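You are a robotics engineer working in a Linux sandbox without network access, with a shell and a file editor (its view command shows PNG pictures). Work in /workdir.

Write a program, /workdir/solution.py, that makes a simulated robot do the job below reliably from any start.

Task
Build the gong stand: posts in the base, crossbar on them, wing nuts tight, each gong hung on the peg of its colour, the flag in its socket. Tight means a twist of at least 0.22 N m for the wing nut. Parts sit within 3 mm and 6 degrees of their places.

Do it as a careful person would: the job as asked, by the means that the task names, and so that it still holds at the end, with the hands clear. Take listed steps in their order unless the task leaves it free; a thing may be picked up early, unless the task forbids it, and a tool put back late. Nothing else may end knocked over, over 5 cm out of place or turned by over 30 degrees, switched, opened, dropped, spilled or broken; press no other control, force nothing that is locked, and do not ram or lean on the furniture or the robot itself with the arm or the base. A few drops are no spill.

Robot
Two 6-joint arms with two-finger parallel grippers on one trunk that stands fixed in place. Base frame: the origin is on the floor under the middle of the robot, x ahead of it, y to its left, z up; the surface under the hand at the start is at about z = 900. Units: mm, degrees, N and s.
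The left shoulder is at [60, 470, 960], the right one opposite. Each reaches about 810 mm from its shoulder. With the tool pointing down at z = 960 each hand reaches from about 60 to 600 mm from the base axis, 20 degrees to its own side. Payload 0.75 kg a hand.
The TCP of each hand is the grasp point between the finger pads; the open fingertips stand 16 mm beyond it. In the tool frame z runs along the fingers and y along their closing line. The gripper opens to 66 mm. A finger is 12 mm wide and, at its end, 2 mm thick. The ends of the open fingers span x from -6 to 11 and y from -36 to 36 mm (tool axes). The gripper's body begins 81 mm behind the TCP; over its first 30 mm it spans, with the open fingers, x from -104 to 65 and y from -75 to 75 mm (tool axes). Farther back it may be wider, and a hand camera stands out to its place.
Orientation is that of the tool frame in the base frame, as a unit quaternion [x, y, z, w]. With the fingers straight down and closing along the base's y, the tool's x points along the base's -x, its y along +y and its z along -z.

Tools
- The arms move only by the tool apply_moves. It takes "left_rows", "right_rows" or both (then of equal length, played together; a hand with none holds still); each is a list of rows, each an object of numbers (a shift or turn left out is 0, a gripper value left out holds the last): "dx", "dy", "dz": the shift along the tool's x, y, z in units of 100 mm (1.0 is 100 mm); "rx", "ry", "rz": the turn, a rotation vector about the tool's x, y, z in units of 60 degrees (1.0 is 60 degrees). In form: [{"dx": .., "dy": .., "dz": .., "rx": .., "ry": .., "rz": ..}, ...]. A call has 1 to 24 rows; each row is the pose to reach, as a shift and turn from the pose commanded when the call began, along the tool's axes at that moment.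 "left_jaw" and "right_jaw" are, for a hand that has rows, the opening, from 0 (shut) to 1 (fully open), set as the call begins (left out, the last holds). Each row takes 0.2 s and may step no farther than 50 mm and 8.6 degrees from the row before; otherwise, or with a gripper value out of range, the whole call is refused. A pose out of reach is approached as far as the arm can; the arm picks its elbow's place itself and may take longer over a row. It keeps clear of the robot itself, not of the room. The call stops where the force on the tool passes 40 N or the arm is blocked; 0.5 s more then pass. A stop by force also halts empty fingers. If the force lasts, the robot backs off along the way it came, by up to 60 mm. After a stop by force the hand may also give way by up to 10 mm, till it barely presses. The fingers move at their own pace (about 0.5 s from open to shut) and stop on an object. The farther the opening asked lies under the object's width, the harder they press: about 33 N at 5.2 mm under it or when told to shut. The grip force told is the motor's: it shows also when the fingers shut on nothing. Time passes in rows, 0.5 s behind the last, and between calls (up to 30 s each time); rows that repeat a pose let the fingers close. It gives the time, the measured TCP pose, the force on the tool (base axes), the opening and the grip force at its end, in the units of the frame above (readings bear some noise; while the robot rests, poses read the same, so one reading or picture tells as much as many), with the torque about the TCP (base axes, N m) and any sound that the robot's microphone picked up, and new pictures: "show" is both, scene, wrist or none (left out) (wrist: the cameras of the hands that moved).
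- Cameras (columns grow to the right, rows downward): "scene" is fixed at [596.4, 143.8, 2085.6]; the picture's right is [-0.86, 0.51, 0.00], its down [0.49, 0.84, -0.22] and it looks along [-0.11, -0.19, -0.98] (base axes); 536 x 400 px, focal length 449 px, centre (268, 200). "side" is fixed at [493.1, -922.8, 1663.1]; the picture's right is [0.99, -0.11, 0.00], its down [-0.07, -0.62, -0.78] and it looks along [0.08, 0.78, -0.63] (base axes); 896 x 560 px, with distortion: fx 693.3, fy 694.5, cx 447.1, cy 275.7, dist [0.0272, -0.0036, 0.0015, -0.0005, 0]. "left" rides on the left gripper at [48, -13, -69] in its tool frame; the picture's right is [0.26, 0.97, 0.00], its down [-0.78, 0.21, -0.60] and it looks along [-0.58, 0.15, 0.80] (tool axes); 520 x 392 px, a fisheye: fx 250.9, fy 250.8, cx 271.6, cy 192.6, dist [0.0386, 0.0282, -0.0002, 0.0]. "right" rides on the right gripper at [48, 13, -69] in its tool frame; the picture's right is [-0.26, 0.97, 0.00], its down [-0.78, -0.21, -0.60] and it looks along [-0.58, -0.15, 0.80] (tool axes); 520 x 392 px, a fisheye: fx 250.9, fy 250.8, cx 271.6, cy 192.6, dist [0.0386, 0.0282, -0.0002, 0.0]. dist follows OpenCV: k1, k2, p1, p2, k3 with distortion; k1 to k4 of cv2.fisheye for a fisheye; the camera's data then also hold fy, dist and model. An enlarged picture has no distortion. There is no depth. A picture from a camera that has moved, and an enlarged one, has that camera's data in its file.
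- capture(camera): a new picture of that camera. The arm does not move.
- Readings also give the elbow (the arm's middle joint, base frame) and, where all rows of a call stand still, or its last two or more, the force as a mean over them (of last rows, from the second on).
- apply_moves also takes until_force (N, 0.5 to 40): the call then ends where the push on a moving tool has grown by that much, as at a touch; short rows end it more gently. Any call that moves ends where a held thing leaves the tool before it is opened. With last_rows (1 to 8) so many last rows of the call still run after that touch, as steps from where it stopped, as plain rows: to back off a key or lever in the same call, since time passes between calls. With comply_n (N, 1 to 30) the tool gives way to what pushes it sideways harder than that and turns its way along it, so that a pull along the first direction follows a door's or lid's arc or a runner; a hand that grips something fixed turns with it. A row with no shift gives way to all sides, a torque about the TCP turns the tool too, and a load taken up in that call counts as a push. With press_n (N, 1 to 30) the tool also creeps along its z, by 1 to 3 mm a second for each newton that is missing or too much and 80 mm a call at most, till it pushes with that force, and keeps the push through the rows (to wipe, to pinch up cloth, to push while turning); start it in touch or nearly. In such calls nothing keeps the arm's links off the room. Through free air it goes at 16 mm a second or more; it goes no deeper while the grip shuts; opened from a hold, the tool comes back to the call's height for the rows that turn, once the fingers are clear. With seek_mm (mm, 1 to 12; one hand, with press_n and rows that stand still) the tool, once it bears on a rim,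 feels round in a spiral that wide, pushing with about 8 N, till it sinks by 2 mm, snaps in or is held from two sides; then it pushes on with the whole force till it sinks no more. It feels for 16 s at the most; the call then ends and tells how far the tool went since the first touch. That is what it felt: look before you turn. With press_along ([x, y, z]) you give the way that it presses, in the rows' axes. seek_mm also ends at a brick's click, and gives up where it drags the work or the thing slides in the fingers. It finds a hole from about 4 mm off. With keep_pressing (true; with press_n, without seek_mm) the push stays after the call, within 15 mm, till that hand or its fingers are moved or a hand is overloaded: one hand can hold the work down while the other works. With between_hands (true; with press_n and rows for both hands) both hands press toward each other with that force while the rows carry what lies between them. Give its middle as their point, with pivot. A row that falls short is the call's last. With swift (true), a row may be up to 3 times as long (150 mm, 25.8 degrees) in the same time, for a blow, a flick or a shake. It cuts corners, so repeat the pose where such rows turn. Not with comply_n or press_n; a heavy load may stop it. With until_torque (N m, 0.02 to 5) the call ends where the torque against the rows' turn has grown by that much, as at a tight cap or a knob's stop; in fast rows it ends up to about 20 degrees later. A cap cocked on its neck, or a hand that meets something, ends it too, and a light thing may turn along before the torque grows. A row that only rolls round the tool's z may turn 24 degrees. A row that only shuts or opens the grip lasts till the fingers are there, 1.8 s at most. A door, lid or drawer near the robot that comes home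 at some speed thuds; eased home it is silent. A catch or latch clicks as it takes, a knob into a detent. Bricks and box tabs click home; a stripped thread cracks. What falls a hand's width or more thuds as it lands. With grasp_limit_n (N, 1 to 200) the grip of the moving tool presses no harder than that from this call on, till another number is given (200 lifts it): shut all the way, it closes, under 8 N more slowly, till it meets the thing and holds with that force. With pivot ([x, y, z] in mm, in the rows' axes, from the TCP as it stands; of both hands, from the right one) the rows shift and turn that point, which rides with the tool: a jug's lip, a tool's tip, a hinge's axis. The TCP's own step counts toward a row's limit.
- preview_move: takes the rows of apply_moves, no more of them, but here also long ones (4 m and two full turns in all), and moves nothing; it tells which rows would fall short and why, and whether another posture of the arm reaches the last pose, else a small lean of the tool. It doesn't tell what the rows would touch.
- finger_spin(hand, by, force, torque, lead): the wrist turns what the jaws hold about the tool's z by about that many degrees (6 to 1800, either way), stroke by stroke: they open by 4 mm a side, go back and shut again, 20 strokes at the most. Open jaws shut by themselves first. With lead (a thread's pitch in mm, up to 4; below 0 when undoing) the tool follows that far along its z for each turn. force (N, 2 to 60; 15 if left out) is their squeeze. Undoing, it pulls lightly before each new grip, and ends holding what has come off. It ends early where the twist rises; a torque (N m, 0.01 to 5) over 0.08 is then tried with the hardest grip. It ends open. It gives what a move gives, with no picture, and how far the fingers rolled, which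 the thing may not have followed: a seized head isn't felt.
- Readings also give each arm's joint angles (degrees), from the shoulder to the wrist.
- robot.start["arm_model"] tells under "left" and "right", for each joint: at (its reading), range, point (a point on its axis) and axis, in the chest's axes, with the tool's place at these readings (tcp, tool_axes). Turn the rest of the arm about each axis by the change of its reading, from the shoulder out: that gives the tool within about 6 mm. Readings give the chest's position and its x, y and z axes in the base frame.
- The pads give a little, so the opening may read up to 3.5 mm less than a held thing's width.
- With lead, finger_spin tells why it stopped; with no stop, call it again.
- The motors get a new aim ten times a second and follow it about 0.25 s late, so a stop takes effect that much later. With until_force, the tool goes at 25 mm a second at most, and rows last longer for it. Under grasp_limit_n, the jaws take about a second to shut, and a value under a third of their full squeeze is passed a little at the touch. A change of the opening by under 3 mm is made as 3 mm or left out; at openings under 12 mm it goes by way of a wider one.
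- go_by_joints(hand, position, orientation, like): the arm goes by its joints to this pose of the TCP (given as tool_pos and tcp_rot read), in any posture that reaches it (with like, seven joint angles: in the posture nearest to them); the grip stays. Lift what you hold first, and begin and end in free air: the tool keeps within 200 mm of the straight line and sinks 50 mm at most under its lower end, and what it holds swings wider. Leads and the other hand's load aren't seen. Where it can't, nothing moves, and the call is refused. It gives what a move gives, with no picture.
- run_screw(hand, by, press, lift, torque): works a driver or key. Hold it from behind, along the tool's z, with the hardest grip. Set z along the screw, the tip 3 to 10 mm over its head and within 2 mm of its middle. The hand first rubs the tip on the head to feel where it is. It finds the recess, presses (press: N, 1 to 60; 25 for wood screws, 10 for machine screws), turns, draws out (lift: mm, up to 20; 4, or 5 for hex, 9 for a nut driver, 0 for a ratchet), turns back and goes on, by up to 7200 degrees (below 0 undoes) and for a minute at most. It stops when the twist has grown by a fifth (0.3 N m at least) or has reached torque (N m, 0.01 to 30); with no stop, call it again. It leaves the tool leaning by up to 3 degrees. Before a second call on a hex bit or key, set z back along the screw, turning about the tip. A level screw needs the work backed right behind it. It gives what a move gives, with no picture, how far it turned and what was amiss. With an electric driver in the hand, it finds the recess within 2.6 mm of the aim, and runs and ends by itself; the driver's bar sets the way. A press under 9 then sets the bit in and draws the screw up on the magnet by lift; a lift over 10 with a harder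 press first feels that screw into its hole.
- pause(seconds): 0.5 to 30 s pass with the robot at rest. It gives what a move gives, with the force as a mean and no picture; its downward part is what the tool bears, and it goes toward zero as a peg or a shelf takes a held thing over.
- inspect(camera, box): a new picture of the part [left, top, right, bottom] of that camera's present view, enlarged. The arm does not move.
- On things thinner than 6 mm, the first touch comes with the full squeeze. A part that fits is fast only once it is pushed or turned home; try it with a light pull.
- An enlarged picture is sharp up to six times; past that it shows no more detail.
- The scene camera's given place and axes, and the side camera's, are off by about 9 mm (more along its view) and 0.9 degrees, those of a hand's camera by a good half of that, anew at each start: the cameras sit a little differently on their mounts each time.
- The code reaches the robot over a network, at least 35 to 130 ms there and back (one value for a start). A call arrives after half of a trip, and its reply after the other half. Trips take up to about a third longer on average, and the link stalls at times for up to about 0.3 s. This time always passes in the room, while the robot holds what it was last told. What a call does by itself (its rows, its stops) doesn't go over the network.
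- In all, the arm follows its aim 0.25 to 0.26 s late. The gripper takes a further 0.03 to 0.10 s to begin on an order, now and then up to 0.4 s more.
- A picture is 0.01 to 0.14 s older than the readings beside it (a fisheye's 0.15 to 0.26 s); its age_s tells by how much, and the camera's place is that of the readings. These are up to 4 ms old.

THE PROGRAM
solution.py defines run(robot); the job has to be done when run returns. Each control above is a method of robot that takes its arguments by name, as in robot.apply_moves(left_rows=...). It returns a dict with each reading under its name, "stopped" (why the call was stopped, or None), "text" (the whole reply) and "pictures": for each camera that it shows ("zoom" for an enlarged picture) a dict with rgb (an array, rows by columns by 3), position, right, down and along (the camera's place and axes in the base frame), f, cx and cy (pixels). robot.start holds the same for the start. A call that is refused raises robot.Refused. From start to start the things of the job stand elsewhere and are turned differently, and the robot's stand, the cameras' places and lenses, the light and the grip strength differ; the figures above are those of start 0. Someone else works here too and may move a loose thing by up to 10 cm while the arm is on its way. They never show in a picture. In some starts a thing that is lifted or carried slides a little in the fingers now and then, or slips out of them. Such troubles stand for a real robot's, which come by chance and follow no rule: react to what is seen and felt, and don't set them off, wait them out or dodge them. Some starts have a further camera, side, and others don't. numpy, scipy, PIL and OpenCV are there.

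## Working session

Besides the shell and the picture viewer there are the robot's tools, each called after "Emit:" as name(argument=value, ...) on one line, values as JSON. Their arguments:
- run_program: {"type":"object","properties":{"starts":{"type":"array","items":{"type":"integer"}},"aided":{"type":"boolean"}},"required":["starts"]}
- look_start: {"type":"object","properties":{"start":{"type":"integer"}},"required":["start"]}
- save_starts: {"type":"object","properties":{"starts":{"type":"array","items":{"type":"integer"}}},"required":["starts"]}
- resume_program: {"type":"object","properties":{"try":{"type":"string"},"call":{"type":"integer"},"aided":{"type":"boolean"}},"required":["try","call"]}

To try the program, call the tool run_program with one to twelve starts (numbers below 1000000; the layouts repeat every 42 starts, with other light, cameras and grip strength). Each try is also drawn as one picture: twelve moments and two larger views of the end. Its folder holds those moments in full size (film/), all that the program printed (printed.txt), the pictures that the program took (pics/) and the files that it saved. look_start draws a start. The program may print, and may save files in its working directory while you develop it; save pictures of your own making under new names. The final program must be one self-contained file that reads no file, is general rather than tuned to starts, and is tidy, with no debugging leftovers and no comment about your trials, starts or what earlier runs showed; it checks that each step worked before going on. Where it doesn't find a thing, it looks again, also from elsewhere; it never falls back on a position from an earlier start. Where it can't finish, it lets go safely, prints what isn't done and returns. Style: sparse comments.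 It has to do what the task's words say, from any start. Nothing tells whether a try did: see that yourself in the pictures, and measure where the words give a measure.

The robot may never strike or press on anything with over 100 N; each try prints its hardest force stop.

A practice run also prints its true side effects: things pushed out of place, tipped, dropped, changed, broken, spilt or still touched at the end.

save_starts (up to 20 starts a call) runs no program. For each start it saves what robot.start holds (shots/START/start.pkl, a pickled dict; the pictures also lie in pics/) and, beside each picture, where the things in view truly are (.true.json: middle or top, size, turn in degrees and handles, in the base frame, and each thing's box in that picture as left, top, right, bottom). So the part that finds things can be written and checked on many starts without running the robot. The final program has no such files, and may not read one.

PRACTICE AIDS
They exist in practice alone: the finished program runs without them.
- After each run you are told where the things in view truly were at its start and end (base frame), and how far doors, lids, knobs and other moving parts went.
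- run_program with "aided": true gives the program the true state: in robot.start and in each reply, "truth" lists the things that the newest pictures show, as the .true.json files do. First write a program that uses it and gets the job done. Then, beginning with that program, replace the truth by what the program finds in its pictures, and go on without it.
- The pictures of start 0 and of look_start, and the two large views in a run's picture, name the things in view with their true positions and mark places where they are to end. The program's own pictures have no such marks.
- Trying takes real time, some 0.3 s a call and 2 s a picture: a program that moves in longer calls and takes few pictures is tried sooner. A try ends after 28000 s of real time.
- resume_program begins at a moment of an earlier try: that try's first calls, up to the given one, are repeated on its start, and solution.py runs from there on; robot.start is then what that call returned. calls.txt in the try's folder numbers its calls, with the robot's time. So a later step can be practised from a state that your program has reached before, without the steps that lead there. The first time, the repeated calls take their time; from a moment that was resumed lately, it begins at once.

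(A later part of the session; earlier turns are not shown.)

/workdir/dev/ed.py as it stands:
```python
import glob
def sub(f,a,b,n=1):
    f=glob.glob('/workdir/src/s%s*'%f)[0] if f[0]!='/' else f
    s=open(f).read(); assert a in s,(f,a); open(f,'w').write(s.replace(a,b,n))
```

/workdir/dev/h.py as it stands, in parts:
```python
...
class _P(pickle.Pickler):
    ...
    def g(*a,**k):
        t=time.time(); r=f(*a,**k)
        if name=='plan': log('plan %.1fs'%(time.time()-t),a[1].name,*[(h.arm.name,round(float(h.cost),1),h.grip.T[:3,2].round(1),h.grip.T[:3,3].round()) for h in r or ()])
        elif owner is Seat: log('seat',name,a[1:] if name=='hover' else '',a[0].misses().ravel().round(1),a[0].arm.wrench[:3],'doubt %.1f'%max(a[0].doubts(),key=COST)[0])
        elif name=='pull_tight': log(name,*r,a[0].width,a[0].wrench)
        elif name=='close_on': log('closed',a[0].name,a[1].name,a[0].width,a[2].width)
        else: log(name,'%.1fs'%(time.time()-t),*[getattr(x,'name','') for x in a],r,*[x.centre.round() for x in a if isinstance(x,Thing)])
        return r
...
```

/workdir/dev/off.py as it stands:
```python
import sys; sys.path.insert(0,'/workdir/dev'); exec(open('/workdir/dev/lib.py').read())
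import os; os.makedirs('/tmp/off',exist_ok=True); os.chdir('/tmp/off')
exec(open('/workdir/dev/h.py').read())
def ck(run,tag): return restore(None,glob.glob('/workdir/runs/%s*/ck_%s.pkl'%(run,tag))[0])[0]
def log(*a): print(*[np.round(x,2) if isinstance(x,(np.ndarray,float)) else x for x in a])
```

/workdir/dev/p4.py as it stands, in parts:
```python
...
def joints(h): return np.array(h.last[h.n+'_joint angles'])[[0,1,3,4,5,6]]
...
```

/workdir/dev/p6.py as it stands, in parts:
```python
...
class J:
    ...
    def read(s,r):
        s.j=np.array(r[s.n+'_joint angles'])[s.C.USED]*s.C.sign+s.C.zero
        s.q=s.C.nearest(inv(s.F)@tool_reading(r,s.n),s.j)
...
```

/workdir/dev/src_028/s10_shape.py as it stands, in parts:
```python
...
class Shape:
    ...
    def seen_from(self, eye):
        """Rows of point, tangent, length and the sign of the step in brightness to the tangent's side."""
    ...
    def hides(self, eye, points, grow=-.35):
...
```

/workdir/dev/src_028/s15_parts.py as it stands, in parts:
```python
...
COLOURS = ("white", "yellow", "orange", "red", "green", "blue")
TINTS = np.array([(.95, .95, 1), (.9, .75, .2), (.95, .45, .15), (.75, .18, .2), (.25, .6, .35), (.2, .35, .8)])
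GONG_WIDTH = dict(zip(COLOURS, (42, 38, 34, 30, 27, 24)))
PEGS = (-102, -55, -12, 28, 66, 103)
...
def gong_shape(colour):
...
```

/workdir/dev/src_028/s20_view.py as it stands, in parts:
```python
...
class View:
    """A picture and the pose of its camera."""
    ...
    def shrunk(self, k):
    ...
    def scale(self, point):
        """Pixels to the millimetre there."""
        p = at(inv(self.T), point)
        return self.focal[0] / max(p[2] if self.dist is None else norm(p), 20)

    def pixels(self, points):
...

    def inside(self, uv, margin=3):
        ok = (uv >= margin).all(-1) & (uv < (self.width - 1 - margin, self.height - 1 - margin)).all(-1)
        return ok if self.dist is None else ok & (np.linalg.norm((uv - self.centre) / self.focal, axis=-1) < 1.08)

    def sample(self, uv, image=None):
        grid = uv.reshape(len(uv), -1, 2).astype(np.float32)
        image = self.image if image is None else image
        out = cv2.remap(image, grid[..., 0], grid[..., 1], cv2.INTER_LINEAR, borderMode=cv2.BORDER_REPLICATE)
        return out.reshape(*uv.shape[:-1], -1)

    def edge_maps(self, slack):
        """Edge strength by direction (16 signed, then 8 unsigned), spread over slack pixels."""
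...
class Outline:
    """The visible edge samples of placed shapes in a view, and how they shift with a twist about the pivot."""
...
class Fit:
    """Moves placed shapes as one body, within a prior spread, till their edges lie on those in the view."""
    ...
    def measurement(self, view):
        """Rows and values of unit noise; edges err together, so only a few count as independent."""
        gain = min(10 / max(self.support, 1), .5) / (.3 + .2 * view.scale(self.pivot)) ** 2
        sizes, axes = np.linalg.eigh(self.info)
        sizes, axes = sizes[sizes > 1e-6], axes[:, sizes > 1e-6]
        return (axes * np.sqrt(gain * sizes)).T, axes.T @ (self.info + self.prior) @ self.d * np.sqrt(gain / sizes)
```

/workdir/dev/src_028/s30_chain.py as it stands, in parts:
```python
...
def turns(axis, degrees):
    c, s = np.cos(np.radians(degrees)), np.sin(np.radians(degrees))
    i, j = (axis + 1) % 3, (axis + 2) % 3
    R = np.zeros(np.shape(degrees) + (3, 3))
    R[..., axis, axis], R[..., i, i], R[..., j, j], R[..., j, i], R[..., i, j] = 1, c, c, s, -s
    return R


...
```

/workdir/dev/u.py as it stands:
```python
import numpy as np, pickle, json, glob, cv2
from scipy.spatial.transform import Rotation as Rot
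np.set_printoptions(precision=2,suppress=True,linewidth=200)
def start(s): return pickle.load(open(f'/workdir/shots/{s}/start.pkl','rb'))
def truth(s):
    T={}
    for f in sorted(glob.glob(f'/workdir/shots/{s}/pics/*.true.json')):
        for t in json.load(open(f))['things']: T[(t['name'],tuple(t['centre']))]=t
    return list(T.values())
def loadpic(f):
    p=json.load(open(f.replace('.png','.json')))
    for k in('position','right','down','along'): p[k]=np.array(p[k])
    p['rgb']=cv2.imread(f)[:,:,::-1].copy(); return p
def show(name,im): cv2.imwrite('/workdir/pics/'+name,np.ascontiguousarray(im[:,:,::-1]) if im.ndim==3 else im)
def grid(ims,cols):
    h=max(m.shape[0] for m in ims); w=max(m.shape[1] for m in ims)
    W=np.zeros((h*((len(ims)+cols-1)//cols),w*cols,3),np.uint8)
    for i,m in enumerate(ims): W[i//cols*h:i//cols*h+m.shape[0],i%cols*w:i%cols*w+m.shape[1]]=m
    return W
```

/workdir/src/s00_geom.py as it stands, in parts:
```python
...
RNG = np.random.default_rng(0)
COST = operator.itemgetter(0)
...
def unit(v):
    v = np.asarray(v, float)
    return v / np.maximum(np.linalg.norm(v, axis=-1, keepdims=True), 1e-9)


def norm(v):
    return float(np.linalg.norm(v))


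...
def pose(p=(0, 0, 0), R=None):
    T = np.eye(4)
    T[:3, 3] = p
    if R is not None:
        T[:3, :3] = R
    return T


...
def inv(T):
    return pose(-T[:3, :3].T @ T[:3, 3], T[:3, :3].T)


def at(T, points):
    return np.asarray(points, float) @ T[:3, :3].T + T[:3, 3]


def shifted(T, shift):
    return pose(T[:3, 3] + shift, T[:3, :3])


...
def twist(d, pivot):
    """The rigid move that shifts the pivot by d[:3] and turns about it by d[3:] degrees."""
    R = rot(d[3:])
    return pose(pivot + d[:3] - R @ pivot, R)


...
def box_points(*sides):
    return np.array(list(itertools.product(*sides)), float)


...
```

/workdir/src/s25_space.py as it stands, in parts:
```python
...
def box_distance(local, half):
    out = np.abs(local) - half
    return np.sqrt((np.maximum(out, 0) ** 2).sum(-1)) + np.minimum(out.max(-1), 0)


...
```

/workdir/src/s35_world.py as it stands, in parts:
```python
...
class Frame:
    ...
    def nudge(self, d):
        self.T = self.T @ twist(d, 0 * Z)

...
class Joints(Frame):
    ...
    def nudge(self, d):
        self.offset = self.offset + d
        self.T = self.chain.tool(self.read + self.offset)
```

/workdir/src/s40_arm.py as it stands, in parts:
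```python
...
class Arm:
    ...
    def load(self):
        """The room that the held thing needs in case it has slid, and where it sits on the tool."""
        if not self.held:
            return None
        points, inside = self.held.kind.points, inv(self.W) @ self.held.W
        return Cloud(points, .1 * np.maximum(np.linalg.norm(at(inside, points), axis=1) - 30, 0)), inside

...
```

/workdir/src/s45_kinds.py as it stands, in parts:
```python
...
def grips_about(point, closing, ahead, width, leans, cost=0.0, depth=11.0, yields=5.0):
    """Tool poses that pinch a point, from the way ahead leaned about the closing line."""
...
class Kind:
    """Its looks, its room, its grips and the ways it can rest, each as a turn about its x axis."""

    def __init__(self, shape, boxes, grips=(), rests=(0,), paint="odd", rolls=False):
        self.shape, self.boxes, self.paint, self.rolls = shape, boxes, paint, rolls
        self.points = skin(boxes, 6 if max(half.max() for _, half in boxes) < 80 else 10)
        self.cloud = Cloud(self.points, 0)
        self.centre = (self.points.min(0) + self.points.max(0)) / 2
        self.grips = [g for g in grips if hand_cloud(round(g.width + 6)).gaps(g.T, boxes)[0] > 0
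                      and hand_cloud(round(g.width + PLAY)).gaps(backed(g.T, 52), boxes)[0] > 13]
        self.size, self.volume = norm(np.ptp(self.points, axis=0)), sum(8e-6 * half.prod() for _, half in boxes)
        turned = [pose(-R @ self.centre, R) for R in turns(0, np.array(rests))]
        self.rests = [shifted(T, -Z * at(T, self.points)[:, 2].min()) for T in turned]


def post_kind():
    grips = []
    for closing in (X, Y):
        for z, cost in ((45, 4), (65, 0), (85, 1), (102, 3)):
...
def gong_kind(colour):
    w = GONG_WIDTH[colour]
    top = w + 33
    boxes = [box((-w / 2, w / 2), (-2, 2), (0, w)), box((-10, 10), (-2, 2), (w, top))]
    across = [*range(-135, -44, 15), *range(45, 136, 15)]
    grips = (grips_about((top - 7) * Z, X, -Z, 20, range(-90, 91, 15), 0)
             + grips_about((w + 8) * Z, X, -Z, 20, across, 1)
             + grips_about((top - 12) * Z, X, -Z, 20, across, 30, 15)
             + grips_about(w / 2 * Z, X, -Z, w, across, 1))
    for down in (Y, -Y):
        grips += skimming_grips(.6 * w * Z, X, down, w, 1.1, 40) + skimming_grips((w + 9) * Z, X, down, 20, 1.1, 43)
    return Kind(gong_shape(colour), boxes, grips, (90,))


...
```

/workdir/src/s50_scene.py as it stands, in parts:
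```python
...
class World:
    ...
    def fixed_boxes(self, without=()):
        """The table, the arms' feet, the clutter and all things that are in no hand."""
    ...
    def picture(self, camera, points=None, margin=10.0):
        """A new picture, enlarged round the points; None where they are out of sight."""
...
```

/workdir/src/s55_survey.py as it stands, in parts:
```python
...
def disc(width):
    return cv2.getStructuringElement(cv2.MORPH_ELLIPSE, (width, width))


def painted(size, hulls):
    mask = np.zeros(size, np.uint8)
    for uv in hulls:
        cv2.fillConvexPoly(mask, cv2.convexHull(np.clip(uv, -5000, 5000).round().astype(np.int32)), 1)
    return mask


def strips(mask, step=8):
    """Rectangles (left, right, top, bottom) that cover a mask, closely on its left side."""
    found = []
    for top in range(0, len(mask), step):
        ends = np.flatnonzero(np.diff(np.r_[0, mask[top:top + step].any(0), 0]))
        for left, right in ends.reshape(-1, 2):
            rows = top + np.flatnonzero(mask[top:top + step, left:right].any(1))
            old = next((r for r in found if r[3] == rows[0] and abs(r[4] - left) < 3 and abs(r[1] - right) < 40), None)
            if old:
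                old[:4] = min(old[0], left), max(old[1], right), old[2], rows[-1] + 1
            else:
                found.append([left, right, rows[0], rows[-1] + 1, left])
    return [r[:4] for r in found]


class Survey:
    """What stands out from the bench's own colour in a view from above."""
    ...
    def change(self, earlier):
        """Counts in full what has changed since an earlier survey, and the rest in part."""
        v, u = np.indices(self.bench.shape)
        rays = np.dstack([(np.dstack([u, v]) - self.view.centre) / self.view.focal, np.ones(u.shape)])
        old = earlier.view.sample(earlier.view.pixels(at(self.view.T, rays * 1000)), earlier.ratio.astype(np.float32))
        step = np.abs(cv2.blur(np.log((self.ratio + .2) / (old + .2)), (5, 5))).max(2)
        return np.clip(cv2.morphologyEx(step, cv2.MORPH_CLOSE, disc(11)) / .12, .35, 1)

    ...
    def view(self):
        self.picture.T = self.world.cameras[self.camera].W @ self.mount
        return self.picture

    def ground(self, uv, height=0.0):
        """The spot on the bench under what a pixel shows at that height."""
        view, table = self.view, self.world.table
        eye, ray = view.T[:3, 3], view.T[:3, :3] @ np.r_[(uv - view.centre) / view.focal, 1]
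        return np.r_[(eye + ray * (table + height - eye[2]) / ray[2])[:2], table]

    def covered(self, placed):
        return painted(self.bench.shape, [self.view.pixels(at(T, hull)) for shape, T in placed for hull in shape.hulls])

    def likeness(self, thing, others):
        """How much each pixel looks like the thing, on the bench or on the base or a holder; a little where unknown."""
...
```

View /workdir/pics/m.png

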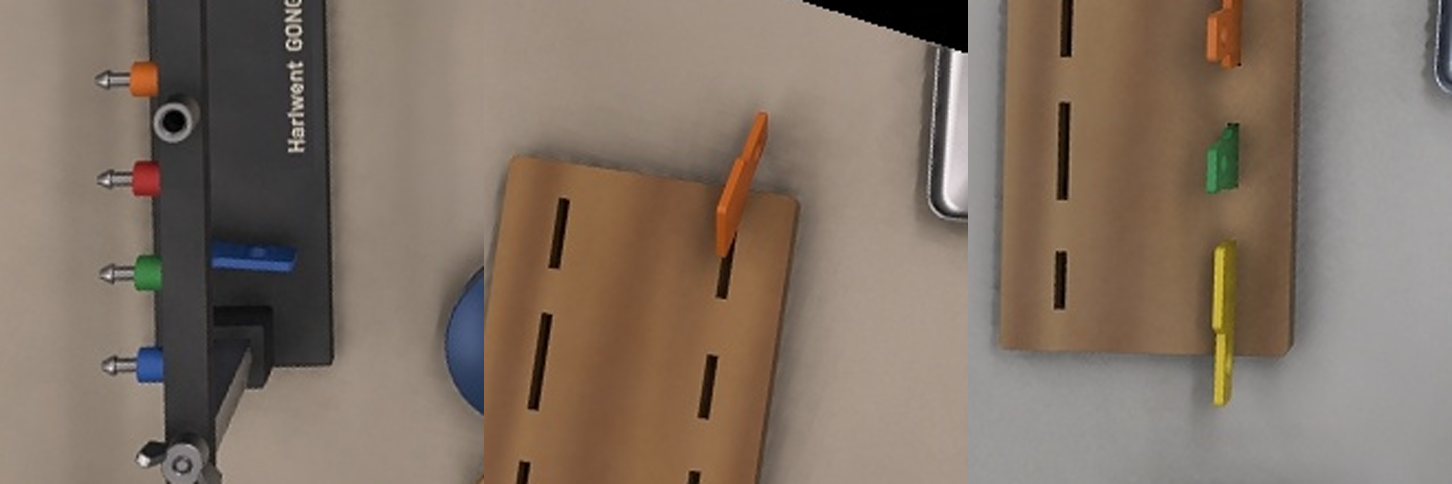

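```bash
cd /workdir; grep -h -B3 "TROUBLE Slipped" runs/0{27,28,29,30}*/log.txt | grep -v "^--" | cut -c1-150 | tail -48; sed -n 1,51p dev/rp.py
```

```text
[166 354/377] TROUBLE Slipped the crossbar slipped from the right hand send<_send2<_send4<play<travel<go<pass_to<bring<lay_bar<attempt<attempt 
[696 1244/1360]   fit left white_gong q 0.66 sup 75 [ 0.4  0.  -0.1 -0.3  0.3 -0.3] sd [1.1 1.1 1.2 1.1 1.2 1.4]
[702 1252/1364] closed left white gong 19.2 20
[703 1254/1366] FORCED DROP white gong [372. 339. 975.]
[706 1258/1368] TROUBLE Slipped the white gong slipped from the left hand send<_send2<_send4<play<line<pick<bring<fetch<hang_gong<attempt<attempt 
[786 1366/1468]   fit left red_gong q 0.85 sup 60 [ 0.1 -0.3 -0.3 -0.9 -0.9 -0.7] sd [2.6 1.5 2.3 2.5 4.1 2.3]
[786 1366/1469] plan 0.4s red gong ('left', 0.0, array([-0. ,  0.7, -0.7]), array([  0., -14.,  62.])) ('left', 14.9, array([-0. ,  0.7, -0.7]), array
[790 1383/1484] FORCED DROP red gong [ 473.  158. 1082.]
[793 1387/1486] TROUBLE Slipped the red gong slipped from the left hand send<_send2<_send4<play<travel<go<enter<hang_gong<attempt<attempt 
[751 1279/1411]   fit left white_gong q 0.68 sup 78 [-0.1 -0.1  0.1  0.  -0.  -0. ] sd [1.2 1.1 1.2 1.1 1.3 1.4]
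[753 1282/1413] closed left white gong 19.2 20
[754 1284/1415] FORCED DROP white gong [426. 342. 974.]
[757 1287/1418] TROUBLE Slipped the white gong slipped from the left hand send<_send2<_send4<play<line<pick<bring<fetch<hang_gong<attempt<attempt 
[919 1639/1751]   fit right green_gong q 0.81 sup 57 [0.3 0.  0.2 0.  0.2 0.5] sd [1.  1.  1.  1.  1.1 1.4]
[920 1639/1752]   fit left crossbar q 0.65 sup 188 [ 0.9 -1.8 -0.4 -0.4  0.3 -0.2] sd [1.1 1.2 1.1 1.  1.1 1. ]
[920 1639/1752]   fit left green_gong q 0.80 sup 76 [ 0.3 -0.9  0.3 -0.2 -0.1 -0.5] sd [1.1 1.2 1.1 1.  1.1 1.4]
[926 1646/1758] TROUBLE Slipped the green gong slipped from the right hand send<_send2<_send4<play<line<settle<hover<enter<hang_gong<attempt<attempt 
[926 1646/1758] STEP 11 the green gong on its peg
[927 1646/1760] STOP apply_moves stopped in row 1 (right hand): the held thing left the tool; the commanded pose is now the measured one
[927 1647/1760] TROUBLE Slipped the green gong slipped from the right hand send<_send2<_send4<play<travel<go<shed<attempt<attempt 
[963 1701/1809]   fit right green_gong q 0.82 sup 69 [ 2.6  0.5  0.3  0.1 -0.3 -1.1] sd [2.1 1.4 2.6 2.5 4.1 2.2]
[963 1701/1809] plan 0.2s green gong ('right', 0.0, array([-0. , -1. , -0.2]), array([ 0., 14., 57.])) ('right', 4.5, array([-0. , -1. , -0.2]), array
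[964 1701/1813] STOP apply_moves stopped in row 15 (right hand): the held thing left the tool; the commanded pose is now the measured one
[964 1706/1813] TROUBLE Slipped the green gong slipped from the right hand send<_send2<_send4<play<travel<go<enter<hang_gong<attempt<attempt 
[74 203/209]   fit right post q 0.83 sup 52 [-1.1 -0.  -0.8 -0.2 -0.3  0.4] sd [2.4 1.2 2.3 2.2 4.3 2.4]
[74 203/213] plan 3.9s post ('right', 0.0, array([0., 1., 0.]), array([-0., -8., 91.])) ('right', 15.7, array([0., 1., 0.]), array([-0., -8., 91.]))
[75 203/218] STOP apply_moves stopped in row 22 (right hand): the held thing left the tool; the commanded pose is now the measured one
[75 209/218] TROUBLE Slipped the post slipped from the right hand send<_send2<_send4<play<travel<go<enter<set_post<attempt<attempt 
[645 1167/1443] pass_to 34.2s right  blue gong None [ 372. -113.  979.]
[645 1167/1443] plan 0.4s blue gong ('right', 0.0, array([ 0., -1., -0.]), array([-0., 11., 17.])) ('right', 3.0, array([ 0., -1., -0.]), array([-0., 
[651 1189/1471] STOP apply_moves stopped in row 19 (right hand): the held thing left the tool; the commanded pose is now the measured one
[651 1193/1471] TROUBLE Slipped the blue gong slipped from the right hand review<send<_send2<_send4<play<follow<travel<go<enter<hang_gong<attempt<atte
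[753 1389/1708]   fit left white_gong q 0.62 sup 69 [ 0.7 -0.3 -0.9 -0.1  0.4 -0.2] sd [1.1 1.  1.2 1.  1.2 1.5]
[755 1393/1711] closed left white gong 19.1 20
[756 1393/1713] STOP apply_moves stopped in row 6 (left hand): the held thing left the tool; the commanded pose is now the measured one
[756 1394/1713] TROUBLE Slipped the white gong slipped from the left hand review<send<_send2<_send4<play<line<pick<bring<fetch<hang_gong<attempt<attem
[946 1677/2012]   fit left orange_gong q 0.82 sup 94 [ 1.3 -0.  -0.   0.2  0.6 -0.5] sd [2.9 1.4 2.2 2.3 4.3 2.3]
[946 1677/2013] plan 0.6s orange gong ('left', 0.0, array([-0. ,  0.5, -0.9]), array([ 0., -3., 71.])) ('left', 5.2, array([-0. ,  0.5, -0.9]), array(
[947 1677/2017] STOP apply_moves stopped in row 9 (left hand): the held thing left the tool; the commanded pose is now the measured one
[947 1681/2017] TROUBLE Slipped the orange gong slipped from the left hand review<send<_send2<_send4<play<follow<travel<go<enter<hang_gong<attempt<att
[370 657/800]   fit left wing_nut q 0.73 sup 61 [ 1.9 -1.   1.1 -1.5 -0.8  6.1] sd [1.7 1.9 2.2 3.7 3.2 2.4]
[370 657/811] plan 10.6s wing nut ('left', 0.0, array([ 0. , -0.9, -0.5]), array([ 1., 15., 19.])) ('left', 2.7, array([ 0. , -0.9, -0.5]), array([ 1.
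[371 657/817] STOP apply_moves stopped in row 7 (left hand): the held thing left the tool; the commanded pose is now the measured one
[371 665/817] TROUBLE Slipped the wing nut slipped from the left hand review<send<_send2<_send4<play<follow<travel<go<enter<start_nut<attempt<attempt 
[962 1612/1870]   fit left yellow_gong q 0.77 sup 82 [ 0.5  0.1  0.5  0.1 -0.5 -0.4] sd [1.2 1.1 1.2 1.1 1.3 1.4]
[968 1620/1875] closed left yellow gong 19.2 20
[969 1620/1877] STOP apply_moves stopped in row 7 (left hand): the held thing left the tool; the commanded pose is now the measured one
[969 1622/1877] TROUBLE Slipped the yellow gong slipped from the left hand review<send<_send2<_send4<play<line<pick<bring<fetch<hang_gong<attempt<atte
# replays the pictures of a run's beginning (survey + calibration) offline
exec(open('/workdir/dev/off.py').read())
import json
from PIL import Image
class Replay:
    Refused=KeyError
    def __init__(s,run):
        s.d=glob.glob('/workdir/runs/'+run)[0]; s.start=start(int(s.d.split('start')[1]))
        calls=[l.split() for l in open(s.d+'/calls.txt')]; pc=[int(c[0]) for c in calls if c[3] in('capture','inspect')]
        fs=sorted([f for f in glob.glob(s.d+'/pics/*.png') if not f.split('/')[-1].startswith('000')],key=lambda f:int(f.split('/')[-1].split('_')[0]))
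        s.pics=list(zip(pc,fs)); s.moves=np.loadtxt(s.d+'/moves.txt'); s.k=0
    def pic(s,f):
        p=json.load(open(f[:-3]+'json')); p['rgb']=np.array(Image.open(f).convert('RGB')); return p
    def reply(s,w,call):
        r=dict(s.start); r.pop('pictures')
        for a in w.arms:
            m=s.moves[(s.moves[:,0]<call)&(s.moves[:,1]==a.side)][-1]; q=m[8:14]; T=a.stand@a.chain.tool(q)
            r[a.name+'_tool_pos']=T[:3,3]; r[a.name+'_tcp_rot']=Rotation.from_matrix(T[:3,:3]).as_quat(); r[a.name+'_width']=m[-1]
            r[a.name+'_joint angles']=np.insert((q-a.chain.zero)*a.chain.sign,2,0)
        return r
    def goto(s,w,call):
        r=s.reply(w,call)
        for a in w.arms: a.take_readings(r)
        NCALL[0]=call
def prepared(run):
    """world after the survey of the big things, from cached pickle"""
    R=Replay(run); f='/tmp/off/ck_pre_%s.pkl'%run
    if os.path.exists(f): w=restore(None,f)[0]
    else:
        w=World(R); w.robot=None
        top=sorted(glob.glob(R.d+'/top*.pkl'))[0]; n=int(top[-8:-4]); R.goto(w,n)
        zs=[R.pic(f) for c,f in R.pics if n<c<n+8 and 'zoom' in f]
        def picture(camera,points=None,margin=0):
            vs=[View(p,w.cameras['scene'].W) for p in zs]
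            return max(vs,key=lambda v:v.inside(v.pixels(points)).mean()*1e5+v.focal[0]*1e-3)
        w.picture=picture; g=globals(); g['top_view']=lambda *a:View(pickle.load(open(top,'rb')))
        sv=Survey(w); w.rim=sv.outline()
        for t in (w.base,w.gong_holder,w.post_holder): assert sv.find(t)
        fill_holders(w,sv); assert sv.find(w.bar); w.clutter=sv.clutter(); del w.picture
        checkpoint(w,'pre_'+run)
    return R,w
def shots_of(R,name): return [(c,R.pic(f)) for c,f in R.pics if f.endswith(name+'.png')][:6]
RUNS=['027_start%d'%s for s in (3,4,5,6,7,10,11)]+['028_start%d'%s for s in (0,1,2,3,5,6,13,14)]
if __name__=='__main__':
    World.note=lambda *a:None
    ims=[]
    for run in RUNS:
        R,w=prepared(run)
        for n in ('left','right'):
            ims.append(np.max([p['rgb'] for c,p in shots_of(R,n)],0))
    show('m.png',cv2.resize(grid(ims,6),None,fx=.5,fy=.5,interpolation=cv2.INTER_AREA))
```

```bash
cd /workdir/dev; export OMP_NUM_THREADS=1; cat > t7.py <<'E'
exec(open('/workdir/dev/off.py').read())
w=ck('030_start8','0')
out=collections.defaultdict(list)
for run in sorted(glob.glob('/workdir/runs/030*')):
    f=open(run+'/fits.pkl','rb')
    while True:
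        try: r=pickle.load(f)
        except EOFError: break
        if r['camera']=='scene' or r['q']<.7 or r['name'] in('fingers',) or DR.random()<.5: continue
        t=w.things[r['placed'][0][0]]
        im=cv2.imread('%s/f%04d_%s_%s.jpg'%(run,r['call'],r['camera'],r['name']))
        if im is None: continue
        v=copy.copy(w.whole['left']); v.T,v.focal,v.centre,v.dist=r['T'],r['focal'],r['centre'],r['dist']
        W=twist(r['d'],r['pivot'])@r['placed'][0][1]
        m=cv2.erode(painted(im.shape[:2],[v.pixels(at(W,t.kind.shape.hulls[0]))]),disc(7))>0
        if m.sum()>200: out[r['name']].append(np.median(im[m][:,::-1],0))
for k,v in out.items():
    v=np.array(v); u=unit(v); c=np.median(u,0)
    print(k,len(v),c,'spread',np.percentile(np.linalg.norm(u-c,axis=1),[50,90,98]),'level',np.percentile(v.mean(1),[5,50,95]))
print(unit(TINTS))
E
python3 t7.py
```

```text
gong_holder 72 [0.68 0.57 0.43] spread [0.09 0.18 0.2 ] level [ 40.03 111.33 172.67]
base 175 [0.57 0.58 0.57] spread [0.05 0.2  0.24] level [ 51.27  81.   156.23]
post_holder 51 [0.66 0.58 0.43] spread [0.1  0.17 0.19] level [ 47.83  91.17 161.5 ]
crossbar 126 [0.56 0.57 0.58] spread [0.04 0.17 0.42] level [ 29.25  60.17 105.33]
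post 265 [0.59 0.58 0.56] spread [0.02 0.06 0.09] level [ 46.4   79.67 114.87]
wing_nut 111 [0.58 0.57 0.58] spread [0.03 0.07 0.11] level [ 52.17 109.67 224.83]
blue_gong 61 [0.35 0.49 0.8 ] spread [0.05 0.23 0.34] level [32.67 55.   81.33]
white_gong 38 [0.61 0.58 0.54] spread [0.02 0.03 0.04] level [ 86.18 136.83 162.12]
red_gong 58 [0.9  0.32 0.3 ] spread [0.05 0.11 0.19] level [38.62 55.83 75.38]
yellow_gong 45 [0.77 0.61 0.14] spread [0.04 0.08 0.12] level [ 57.33  86.67 104.53]
green_gong 62 [0.41 0.79 0.43] spread [0.05 0.11 0.18] level [33.33 51.5  72.62]
orange_gong 48 [0.88 0.43 0.17] spread [0.03 0.15 0.21] level [45.3  74.   94.44]
flag 35 [0.67 0.55 0.5 ] spread [0.05 0.15 0.18] level [39.4  65.67 83.37]
[[0.57 0.57 0.6 ]
 [0.76 0.63 0.17]
 [0.89 0.42 0.14]
 [0.94 0.23 0.25]
 [0.34 0.81 0.47]
 [0.22 0.39 0.89]]
```

```bash
cd /workdir/dev; export OMP_NUM_THREADS=1; cat > ../src/s57_hunt.py <<'E'
# ---------------------------------------------------------------- finding a thing that has fallen any way up

SIGHTS = unit(RNG.normal(size=(400, 3)))


@functools.lru_cache(None)
def outlines(kind, count=48):
    """For each line of sight, evenly spread edge samples (point from the centre, tangent) and the outline's length."""
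    samples, lengths = [], []
    for way in SIGHTS:
        eye = kind.centre + 300 * way
        rows = kind.shape.seen_from(eye)
        rows = rows[~kind.shape.hides(eye, rows[:, :3])]
        run = np.cumsum(rows[:, 6] * np.linalg.norm(np.cross(rows[:, 3:6], way), axis=1))
        samples.append(rows[np.searchsorted(run, (np.arange(count) + .5) / count * run[-1]), :6] - np.r_[kind.centre, 0 * Z])
        lengths.append(run[-1])
    return np.array(samples), np.array(lengths)


class Clue:
    """The edges in a picture that may be those of a kind of thing near a spot."""

    RANGE = 26

    def __init__(self, view, kind, spot, screens):
        self.whole, self.kind, self.spot, self.screens = view, kind, spot, screens
        self.view = view = copy.copy(view.shrunk(max(round(view.scale(spot)), 1)))
        view.maps, eye = {}, view.T[:3, 3]
        known = np.zeros((view.height, view.width), np.uint8)
        known[tuple(Outline(view, screens, [], spot).uv.round().astype(int).T[::-1])] = 1
        weight = (.3 + .7 * cv2.dilate(tinted(view.image, kind.tint), disc(5))) * (1 - .6 * cv2.dilate(known, disc(5)))
        view.maps[0] = (view.edge_maps(0) * weight).astype(np.uint8)
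        near = eye + view.rays() * (norm(spot - eye) - 30)
        self.hidden = np.any([shape.hides(at(inv(T), eye), at(inv(T), near.reshape(-1, 3)))
                              for shape, T in screens], 0).reshape(known.shape)

    def scores(self, turned, slack):
        """How well the thing's edges match for each turn of it and each shift in the picture."""
        view, (samples, lengths), pad = self.view, outlines(self.kind), 2 * self.RANGE + 1
        evidence = np.where(self.hidden, 0, view.edge_maps(slack)[16:].astype(np.int16) - 80)
        evidence = np.pad(evidence, ((0, 0), (pad, pad), (pad, pad)))
        windows = np.lib.stride_tricks.sliding_window_view(evidence, (pad, pad), (1, 2))[..., ::2, ::2]
        k = ((view.T[:3, 3] - self.spot) @ turned @ SIGHTS.T).argmax(1)
        points, tangents = (samples[k, :, part] @ turned.swapaxes(1, 2) for part in (slice(3), slice(3, 6)))
        uv = view.pixels(self.spot + points)
        run = view.pixels(self.spot + points + tangents) - uv
        way = np.round(np.arctan2(run[..., 0], -run[..., 1]) * 8 / np.pi).astype(int) % 8
        u, v = np.clip(uv.round().astype(int) + self.RANGE + 1, 0, np.subtract(windows.shape[2:0:-1], 1)).T
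        return sum(windows[row] for row in zip(way.T, v, u)) * np.sqrt(lengths[k], dtype=np.float32)[:, None, None]

    def cells(self, shifts):
        moved = (self.view.pixels(self.spot + shifts) - self.view.pixels(self.spot) + self.RANGE) / 2
        return tuple(np.clip(moved.round().astype(int), 0, self.RANGE).T[::-1])


def likely_poses(clues):
    """Poses, out of all ways up, in which a thing's edges match in all the pictures at once."""
    kind, spot = clues[0].kind, clues[0].spot
    shifts = box_points(*2 * [np.arange(-24, 25, 2)], np.arange(-14, 21, 2))
    resting = [R @ T[:3, :3] for T in kind.rests for R in turns(2, np.arange(0, 360, 4))]
    turned = np.r_[resting, Rotation.from_quat(RNG.normal(size=(7000, 4))).as_matrix()]
    for slack, kept in ((3, 40), (2, 8)):
        scores = [clue.scores(turned, slack) for clue in clues]
        order = np.argsort(-sum(s.max((1, 2)) for s in scores))[:400]
        total = sum(s[order][(slice(None), *clue.cells(shifts))] for s, clue in zip(scores, clues))
        best = []
        for i in np.argsort(-total.max(1)):
            W = pose(spot + shifts[total[i].argmax()], turned[order[i]]) @ pose(-kind.centre)
            body = at(W, kind.points[::5])
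            if len(best) < kept and all(kind.apart(body, V) > 3 for V in best):
                best.append(W)
        jitter = Rotation.from_rotvec(RNG.normal(size=(len(best), 50, 3)).reshape(-1, 3) * 7 / kind.size).as_matrix()
        turned = jitter @ np.repeat(np.array(best)[:, :3, :3], 50, 0)
    return best


def agreement(clues, W):
    """Fits a pose to each picture in turn; gives how well it then matches them all, and the pose."""
    kind, info, fits = clues[0].kind, np.diag([2.5, 2.5, 2.5, 6, 6, 6]) ** 2, []
    info = np.linalg.inv(info)
    for clue in 2 * clues:
        pivot = at(W, kind.centre)
        fit = Fit(clue.whole, [(kind.shape, W)], np.linalg.inv(info) + np.eye(6), pivot, clue.screens)
        rows = fit.measurement(clue.whole)[0]
        W, info = twist(fit.d, pivot) @ W, info + rows.T @ rows
        fits.append(fit)
    support, sought = np.sum([(f.support, f.support / max(f.quality, .01)) for f in fits[len(clues):]], 0)
    return support / (sought + 15), W
E
cat > /tmp/e.py <<'E'
from ed import sub
sub('20','''    def inside(self, uv, margin=3):''','''    def rays(self):
        """The way that each pixel looks, in a picture without distortion."""
        v, u = np.indices((self.height, self.width))
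        return unit(np.dstack([(np.dstack([u, v]) - self.centre) / self.focal, np.ones(u.shape)])) @ self.T[:3, :3].T

    def inside(self, uv, margin=3):''')
sub('55','''        v, u = np.indices(self.bench.shape)
        rays = np.dstack([(np.dstack([u, v]) - self.view.centre) / self.view.focal, np.ones(u.shape)])
        old = earlier.view.sample(earlier.view.pixels(at(self.view.T, rays * 1000)), earlier.ratio.astype(np.float32))
''','''        ahead = self.view.T[:3, 3] + 1000 * self.view.rays()
        old = earlier.view.sample(earlier.view.pixels(ahead), earlier.ratio.astype(np.float32))
''')
sub('55','''def strips(mask''','''def tinted(image, tint):
    """How much nearer each pixel's hue is to one of the tints than to any other, or to wood."""
    hues = unit(image + 4)
    gaps = [np.linalg.norm(hues - hue, axis=2) for hue in unit([*TINTS, WOOD])]
    own = gaps.pop(tint)
    return np.clip(.5 + (np.min(gaps, 0) - own) / .12, 0, 1).astype(np.float32)


def strips(mask''')
sub('15','''GONG_WIDTH =''','''WOOD = (.75, .55, .35)
GONG_WIDTH =''')
sub('45','''paint="odd", rolls=False):
        self.shape, self.boxes, self.paint, self.rolls = shape, boxes, paint, rolls
''','''paint="odd", rolls=False, tint=0):
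        self.shape, self.boxes, self.paint, self.rolls, self.tint = shape, boxes, paint, rolls, tint
''')
sub('45','''        self.rests = [shifted(T, -Z * at(T, self.points)[:, 2].min()) for T in turned]
''','''        self.rests = [shifted(T, -Z * at(T, self.points)[:, 2].min()) for T in turned]

    def apart(self, points, W):
        """How far points lie outside the thing in a pose."""
        return np.min([box_distance(at(inv(W @ T), points), half) for T, half in self.boxes], 0).max()
''')
sub('45','''    return Kind(gong_shape(colour), boxes, grips, (90,))''','''    for z, cost in ((w / 2, 22), (w + 3, 25), (top - 6, 25)):
        grips += grips_about(z * Z, Y, -Z, 4, range(0, 360, 15), cost, 11, 3)
    return Kind(gong_shape(colour), boxes, grips, (90,), tint=COLOURS.index(colour))''')
E
PYTHONPATH=. python3 /tmp/e.py; cat > t8.py <<'E'
exec(open('/workdir/dev/off.py').read())
from u import show,grid
def overlay(clues,W):
    ims=[]
    for c in clues:
        v=c.whole; im=v.rgb.copy(); k=1
        m=v.pixels(c.spot).round().astype(int); h=int(75*v.scale(c.spot)); im=cv2.getRectSubPix(im,(2*h,2*h),tuple(map(float,m))); k=300/(2*h); im=cv2.resize(im,(300,300),interpolation=cv2.INTER_CUBIC)
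        for p in Outline(v,[(c.kind.shape,W)],c.screens,c.spot).uv: cv2.circle(im,tuple(int(x*16) for x in (p-m+h)*k),12,(0,255,0),-1,cv2.LINE_AA,4)
        ims.append(im)
    return ims
def crop(p,spot,h=95):
    v=View(p); m=v.pixels(spot).round().astype(int); p=dict(p); p['rgb']=cv2.getRectSubPix(p['rgb'],(2*h+1,2*h+1),tuple(map(float,m))); p['cx']+=h-m[0]; p['cy']+=h-m[1]; return View(p)
if __name__=='__main__':
  ims=[]
  for run,tag,col,spot,tops in (('030_start12','7','blue',(446,-78,920),(668,674,676)),('030_start12','12','orange',(462,372,925),(965,971,973)),('030_start16','10','yellow',(500,265,926),(996,1002,1004))):
    w=ck(run,tag); g=w.gongs[col]; g.found=False; spot=np.array(spot,float)
    screens=[(t.kind.shape,t.W) for t in w.things if t.found]
    t0=time.time()
    clues=[Clue(crop(pickle.load(open('/workdir/runs/%s/top%04d.pkl'%(run,n),'rb')),spot),g.kind,spot,screens) for n in tops]
    print([ (c.view.T[:3,3]-spot).round() for c in clues],time.time()-t0)
    ps=likely_poses(clues); print(time.time()-t0)
    rs=sorted([agreement(clues,W) for W in ps],key=COST,reverse=True); print(time.time()-t0)
    for q,W in rs: print('%.2f'%q,at(W,g.kind.centre).round(),W[:3,1].round(2),W[:3,2].round(2))
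    ims+=overlay(clues,rs[0][1])
  show('m.png',grid(ims,3))
E
cat build.py lib.py; python3 t8.py
```

```text
import sys,glob
# usage: build.py [extra files...]  -> solution.py
src=[open(f).read().strip('\n') for f in sorted(glob.glob('/workdir/src/s*.py'))+sys.argv[1:]]
open('/workdir/solution.py','w').write('\n\n\n'.join(src)+'\n')
import glob as _g, os as _os
for _f in sorted(_g.glob('/workdir/src/s*.py')):
    exec(compile(open(_f).read(),_f,'exec'))
from u import start, truth, loadpic, show, grid, pickle, json, glob
def draw(view,placed,others=(),k=2,col=(0,255,0),im=None,crop=None):
    im=cv2.resize(view.rgb,None,fx=k,fy=k,interpolation=cv2.INTER_CUBIC) if im is None else im
    o=Outline(view,placed,others,np.zeros(3))
    for p,n,s in zip(o.uv,o.normal,o.sign):
        c=(p+.5)*k-.5; t=n[::-1]*(1,-1)*1.5
        cv2.line(im,tuple(int(x*16) for x in c-t),tuple(int(x*16) for x in c+t),col,1,cv2.LINE_AA,4)
        if s and crop=='sign': cv2.line(im,tuple(int(x*16) for x in c),tuple(int(x*16) for x in c+n*s*4),(255,0,0),1,cv2.LINE_AA,4)
    return im
def rays(v,uv):
    d=(np.asarray(uv,float)-v.centre)/v.focal
    if v.dist is None: p=np.concatenate([d,np.ones_like(d[...,:1])],-1)
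    else:
        b=np.linalg.norm(d,axis=-1,keepdims=True); t=b.copy()
        for _ in range(12): t=b/(1+sum(k*t**(2*i+2) for i,k in enumerate(v.dist)))
        p=np.concatenate([d/b*np.sin(t),np.cos(t)],-1)
    return unit(p)@v.T[:3,:3].T
def tool_of(d,h): return pose(d[h+'_tool_pos'],Rotation.from_quat(d[h+'_tcp_rot']).as_matrix())
[array([ 190.,  370., 1103.]), array([-152.,   12.,  256.]), array([-151.,  -45.,  247.])] 0.5784025192260742
1.9749412536621094
4.087731838226318
0.40 [440. -80. 920.] [ 0.09  1.   -0.01] [ 1.   -0.09 -0.02]
0.40 [440. -80. 920.] [ 0.09  1.   -0.  ] [ 0.98 -0.09 -0.17]
0.39 [438. -80. 922.] [ 0.09  1.   -0.01] [ 0.99 -0.09 -0.14]
0.39 [441. -80. 921.] [ 0.09  1.   -0.01] [ 0.99 -0.09 -0.06]
0.39 [440. -80. 920.] [0.09 1.   0.  ] [ 0.99 -0.09 -0.11]
0.39 [438. -79. 922.] [ 0.09  1.   -0.01] [ 0.99 -0.09 -0.1 ]
0.37 [437. -80. 923.] [ 0.09  1.   -0.01] [ 0.96 -0.09 -0.25]
0.24 [436. -79. 925.] [-0.11 -0.97  0.22] [ 0.84 -0.21 -0.51]
[array([ 174.,  -80., 1098.]), array([-25., -17., 286.]), array([ 22.,  58., 265.])] 0.19719815254211426
1.2662692070007324
3.1837637424468994
0.64 [462. 376. 933.] [-0.97  0.23 -0.  ] [ 0.18  0.76 -0.63]
0.64 [462. 376. 936.] [-0.97  0.23 -0.  ] [ 0.18  0.75 -0.63]
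0.64 [462. 376. 933.] [-0.97  0.23  0.  ] [ 0.17  0.74 -0.65]
0.62 [462. 377. 925.] [ 0.97 -0.24  0.  ] [ 0.2   0.79 -0.58]
0.57 [457. 357. 930.] [ 0.97 -0.24  0.  ] [-0.13 -0.53 -0.84]
0.52 [460. 372. 923.] [-0.98  0.21  0.02] [ 0.13  0.64 -0.75]
0.52 [461. 369. 940.] [-0.99  0.17 -0.01] [ 0.12  0.63 -0.77]
0.50 [459. 366. 927.] [ 0.97 -0.26 -0.03] [-0.23 -0.78 -0.58]
[array([ 234.,  245., 1230.]), array([-42.,  42., 273.]), array([-47., 123., 248.])] 0.24349570274353027
1.2252528667449951
3.324141502380371
0.70 [501. 260. 929.] [-1.    0.03 -0.  ] [-0.03 -1.    0.1 ]
0.70 [502. 259. 927.] [ 1.   -0.03  0.  ] [-0.03 -0.99  0.11]
0.70 [501. 260. 929.] [ 1.   -0.03  0.  ] [-0.03 -1.    0.07]
0.70 [502. 258. 925.] [ 1.   -0.02  0.  ] [-0.02 -1.    0.04]
0.70 [501. 260. 930.] [-1.    0.03 -0.01] [-0.03 -1.    0.09]
0.70 [502. 259. 928.] [ 1.   -0.03  0.  ] [-0.03 -1.    0.09]
0.69 [502. 259. 929.] [ 1.   -0.02  0.01] [-0.02 -1.    0.04]
0.68 [501. 259. 930.] [ 1.   -0.02  0.01] [-0.02 -1.    0.03]
```

View /workdir/pics/m.png

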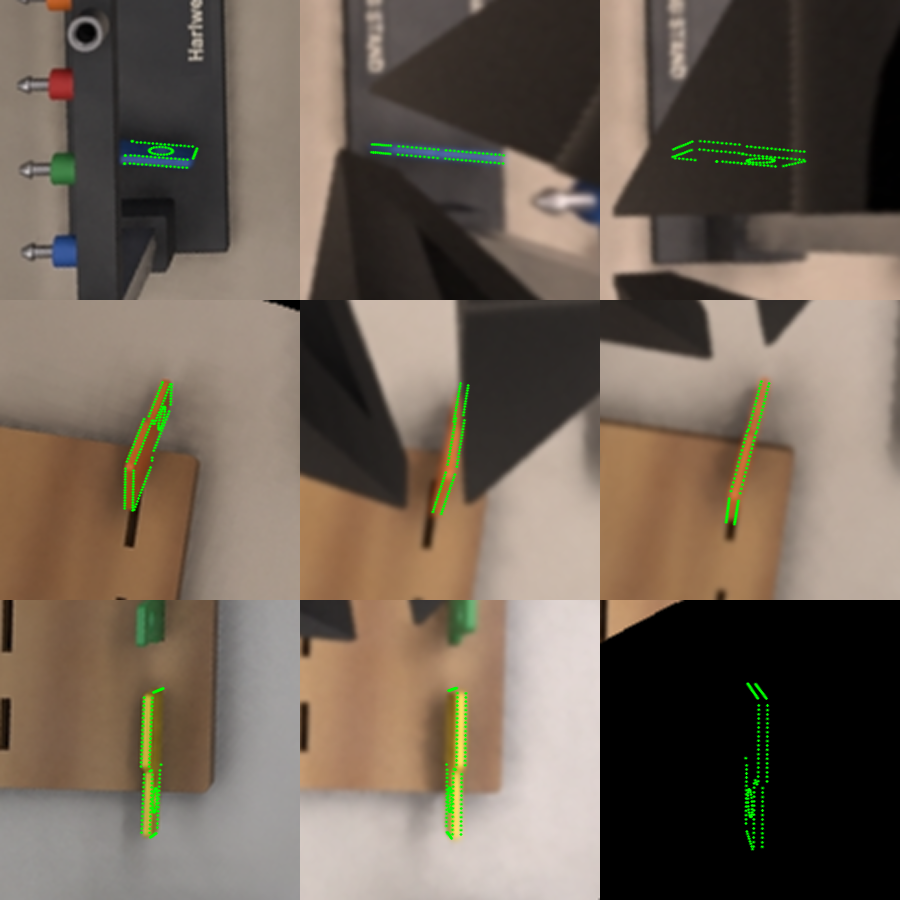

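```bash
cd /workdir/dev; export OMP_NUM_THREADS=1; cat > /tmp/e.py <<'E'
from ed import sub
sub('20','''    def scale(self, point):''','''    def part(self, point, radius):
        """The picture of what lies within so many millimetres of a point."""
        middle, half, part = self.pixels(point), radius * self.scale(point), copy.copy(self)
        (u0, v0), (u1, v1) = np.clip([middle - half, middle + half], 0, (self.width, self.height)).astype(int)
        part.rgb, part.image, part.maps = self.rgb[v0:v1, u0:u1], self.image[v0:v1, u0:u1], {}
        part.width, part.height, part.centre = u1 - u0, v1 - v0, self.centre - (u0, v0)
        return part

    def scale(self, point):''')
sub('55','''        self.mount = inv(world.cameras[camera].W) @ self.picture.T
''','''        self.mount, self.screens = inv(world.cameras[camera].W) @ self.picture.T, world.screens(camera)
''')
sub('55','''    def likeness(self, thing, others):
        """How much each pixel looks like the thing, on the bench or on the base or a holder; a little where unknown."""
        world = self.world
        like = np.where(cv2.dilate(self.covered(others), disc(5)) >= self.bench, .25, self.paints[thing.kind.paint])
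''','''    def likeness(self, thing, others, unknown=.25, narrowest=11):
        """How much each pixel looks like the thing, on the bench or on the base or a holder."""
        world = self.world
        like = np.where(cv2.dilate(self.covered(others), disc(5)) >= self.bench, unknown, self.paints[thing.kind.paint])
''')
sub('55',"cv2.MORPH_OPEN, disc(11)), .8)[top]","cv2.MORPH_OPEN, disc(narrowest)), .8)[top]")
sub('55','''    def patches(self''','''    def resting_place(self, uv):
        """The point a little short of where a pixel's ray first meets something known."""
        ray = np.array([self.ground(uv, height) + height * Z for height in range(170, -3, -2)])
        boxes = self.world.fixed_boxes()
        met = np.any([box_distance(at(inv(T), ray), half) < 0 for T, half in boxes[:1] + boxes[1 + len(self.world.clutter):]], 0)
        return ray[max(met.argmax() - 7, 0)]

    def spots(self, thing, last):
        """Places where something new of the thing's colour shows, the likeliest first."""
        like = self.likeness(thing, self.screens, 0, 3) ** 2 * tinted(100 * self.ratio, thing.kind.tint)
        mass, found = cv2.GaussianBlur(like, (0, 0), 4) + cv2.GaussianBlur(like, (0, 0), 12), []
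        for v, u in np.argwhere((mass >= cv2.dilate(mass, disc(int(thing.kind.size) | 1))) & (mass > .22)):
            spot = self.resting_place(np.array([u, v]))
            found.append((norm((spot - last)[:2]) / 400 + .4 * self.world.cluttered(spot) - min(mass[v, u], .7), spot))
        return [spot for rank, spot in sorted(found, key=COST) if rank < .1]

    def patches(self''')
sub('55','''            cluttered = any(box_distance(at(inv(T), spot), size) < 1 for T, size in self.world.clutter)
            rank = best[v, u] - .15 * cluttered - ''','''            rank = best[v, u] - .15 * self.world.cluttered(spot) - ''')
sub('50','''    def inland(self, points):''','''    def cluttered(self, spot):
        return any(box_distance(at(inv(T), spot), half) < 1 for T, half in self.clutter)

    def inland(self, points):''')
E
PYTHONPATH=. python3 /tmp/e.py; cat > t9.py <<'E'
exec(open('/workdir/dev/t8.py').read().split("if __name__")[0])
def survey_of(w,run,n):
    global top_view
    p=pickle.load(open('/workdir/runs/%s/top%04d.pkl'%(run,n),'rb'))
    for a in w.arms: a.joints.read=np.array([25.0*a.side,-14,96,0,95,0]); a.joints.nudge(0)
    top_view=lambda *a:View(p); return Survey(w)
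if __name__=='__main__':
  ims=[]
  for run,tag,f,last,n in (('030_start12','7',lambda w:w.gongs['blue'],(352,-55,0),668),('030_start12','12',lambda w:w.gongs['orange'],(439,286,0),965),('030_start16','10',lambda w:w.gongs['yellow'],(500,275,0),996),
        ('030_start16','10',lambda w:w.gongs['white'],(500,275,0),996),('030_start16','3',lambda w:w.nuts[0],(420,-60,0),394)):
    w=ck(run,tag); g=f(w); g.found=g.mounted=False
    s=survey_of(w,run,n); t0=time.time(); print(g.name,[x.round().tolist() for x in s.spots(g,np.array(last))],time.time()-t0)
    ims.append((255*s.likeness(g,s.screens,0,3)**2*tinted(100*s.ratio,g.kind.tint)).astype(np.uint8)[100:1100,50:550,None].repeat(3,2)[::2,::2])
  show('m.png',grid(ims,5))
E
python3 t9.py
```

```text
blue gong [[453.0, -81.0, 922.0]] 0.5300695896148682
orange gong [[459.0, 383.0, 912.0]] 0.5711140632629395
yellow gong [[502.0, 273.0, 930.0]] 0.5828015804290771
white gong [[488.0, 234.0, 912.0], [461.0, 69.0, 912.0], [369.0, 445.0, 912.0], [533.0, 32.0, 922.0], [515.0, 176.0, 912.0], [423.0, 540.0, 912.0], [563.0, 138.0, 912.0]] 0.6532542705535889
wing nut [[410.0, -73.0, 912.0], [552.0, -10.0, 922.0], [474.0, -19.0, 912.0], [554.0, 53.0, 922.0], [471.0, -62.0, 912.0], [475.0, 28.0, 912.0], [470.0, -104.0, 912.0], [466.0, -145.0, 912.0], [462.0, -175.0, 912.0], [490.0, -197.0, 912.0], [455.0, -194.0, 924.0], [482.0, 77.0, 912.0], [544.0, -128.0, 912.0]] 0.6083183288574219
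```

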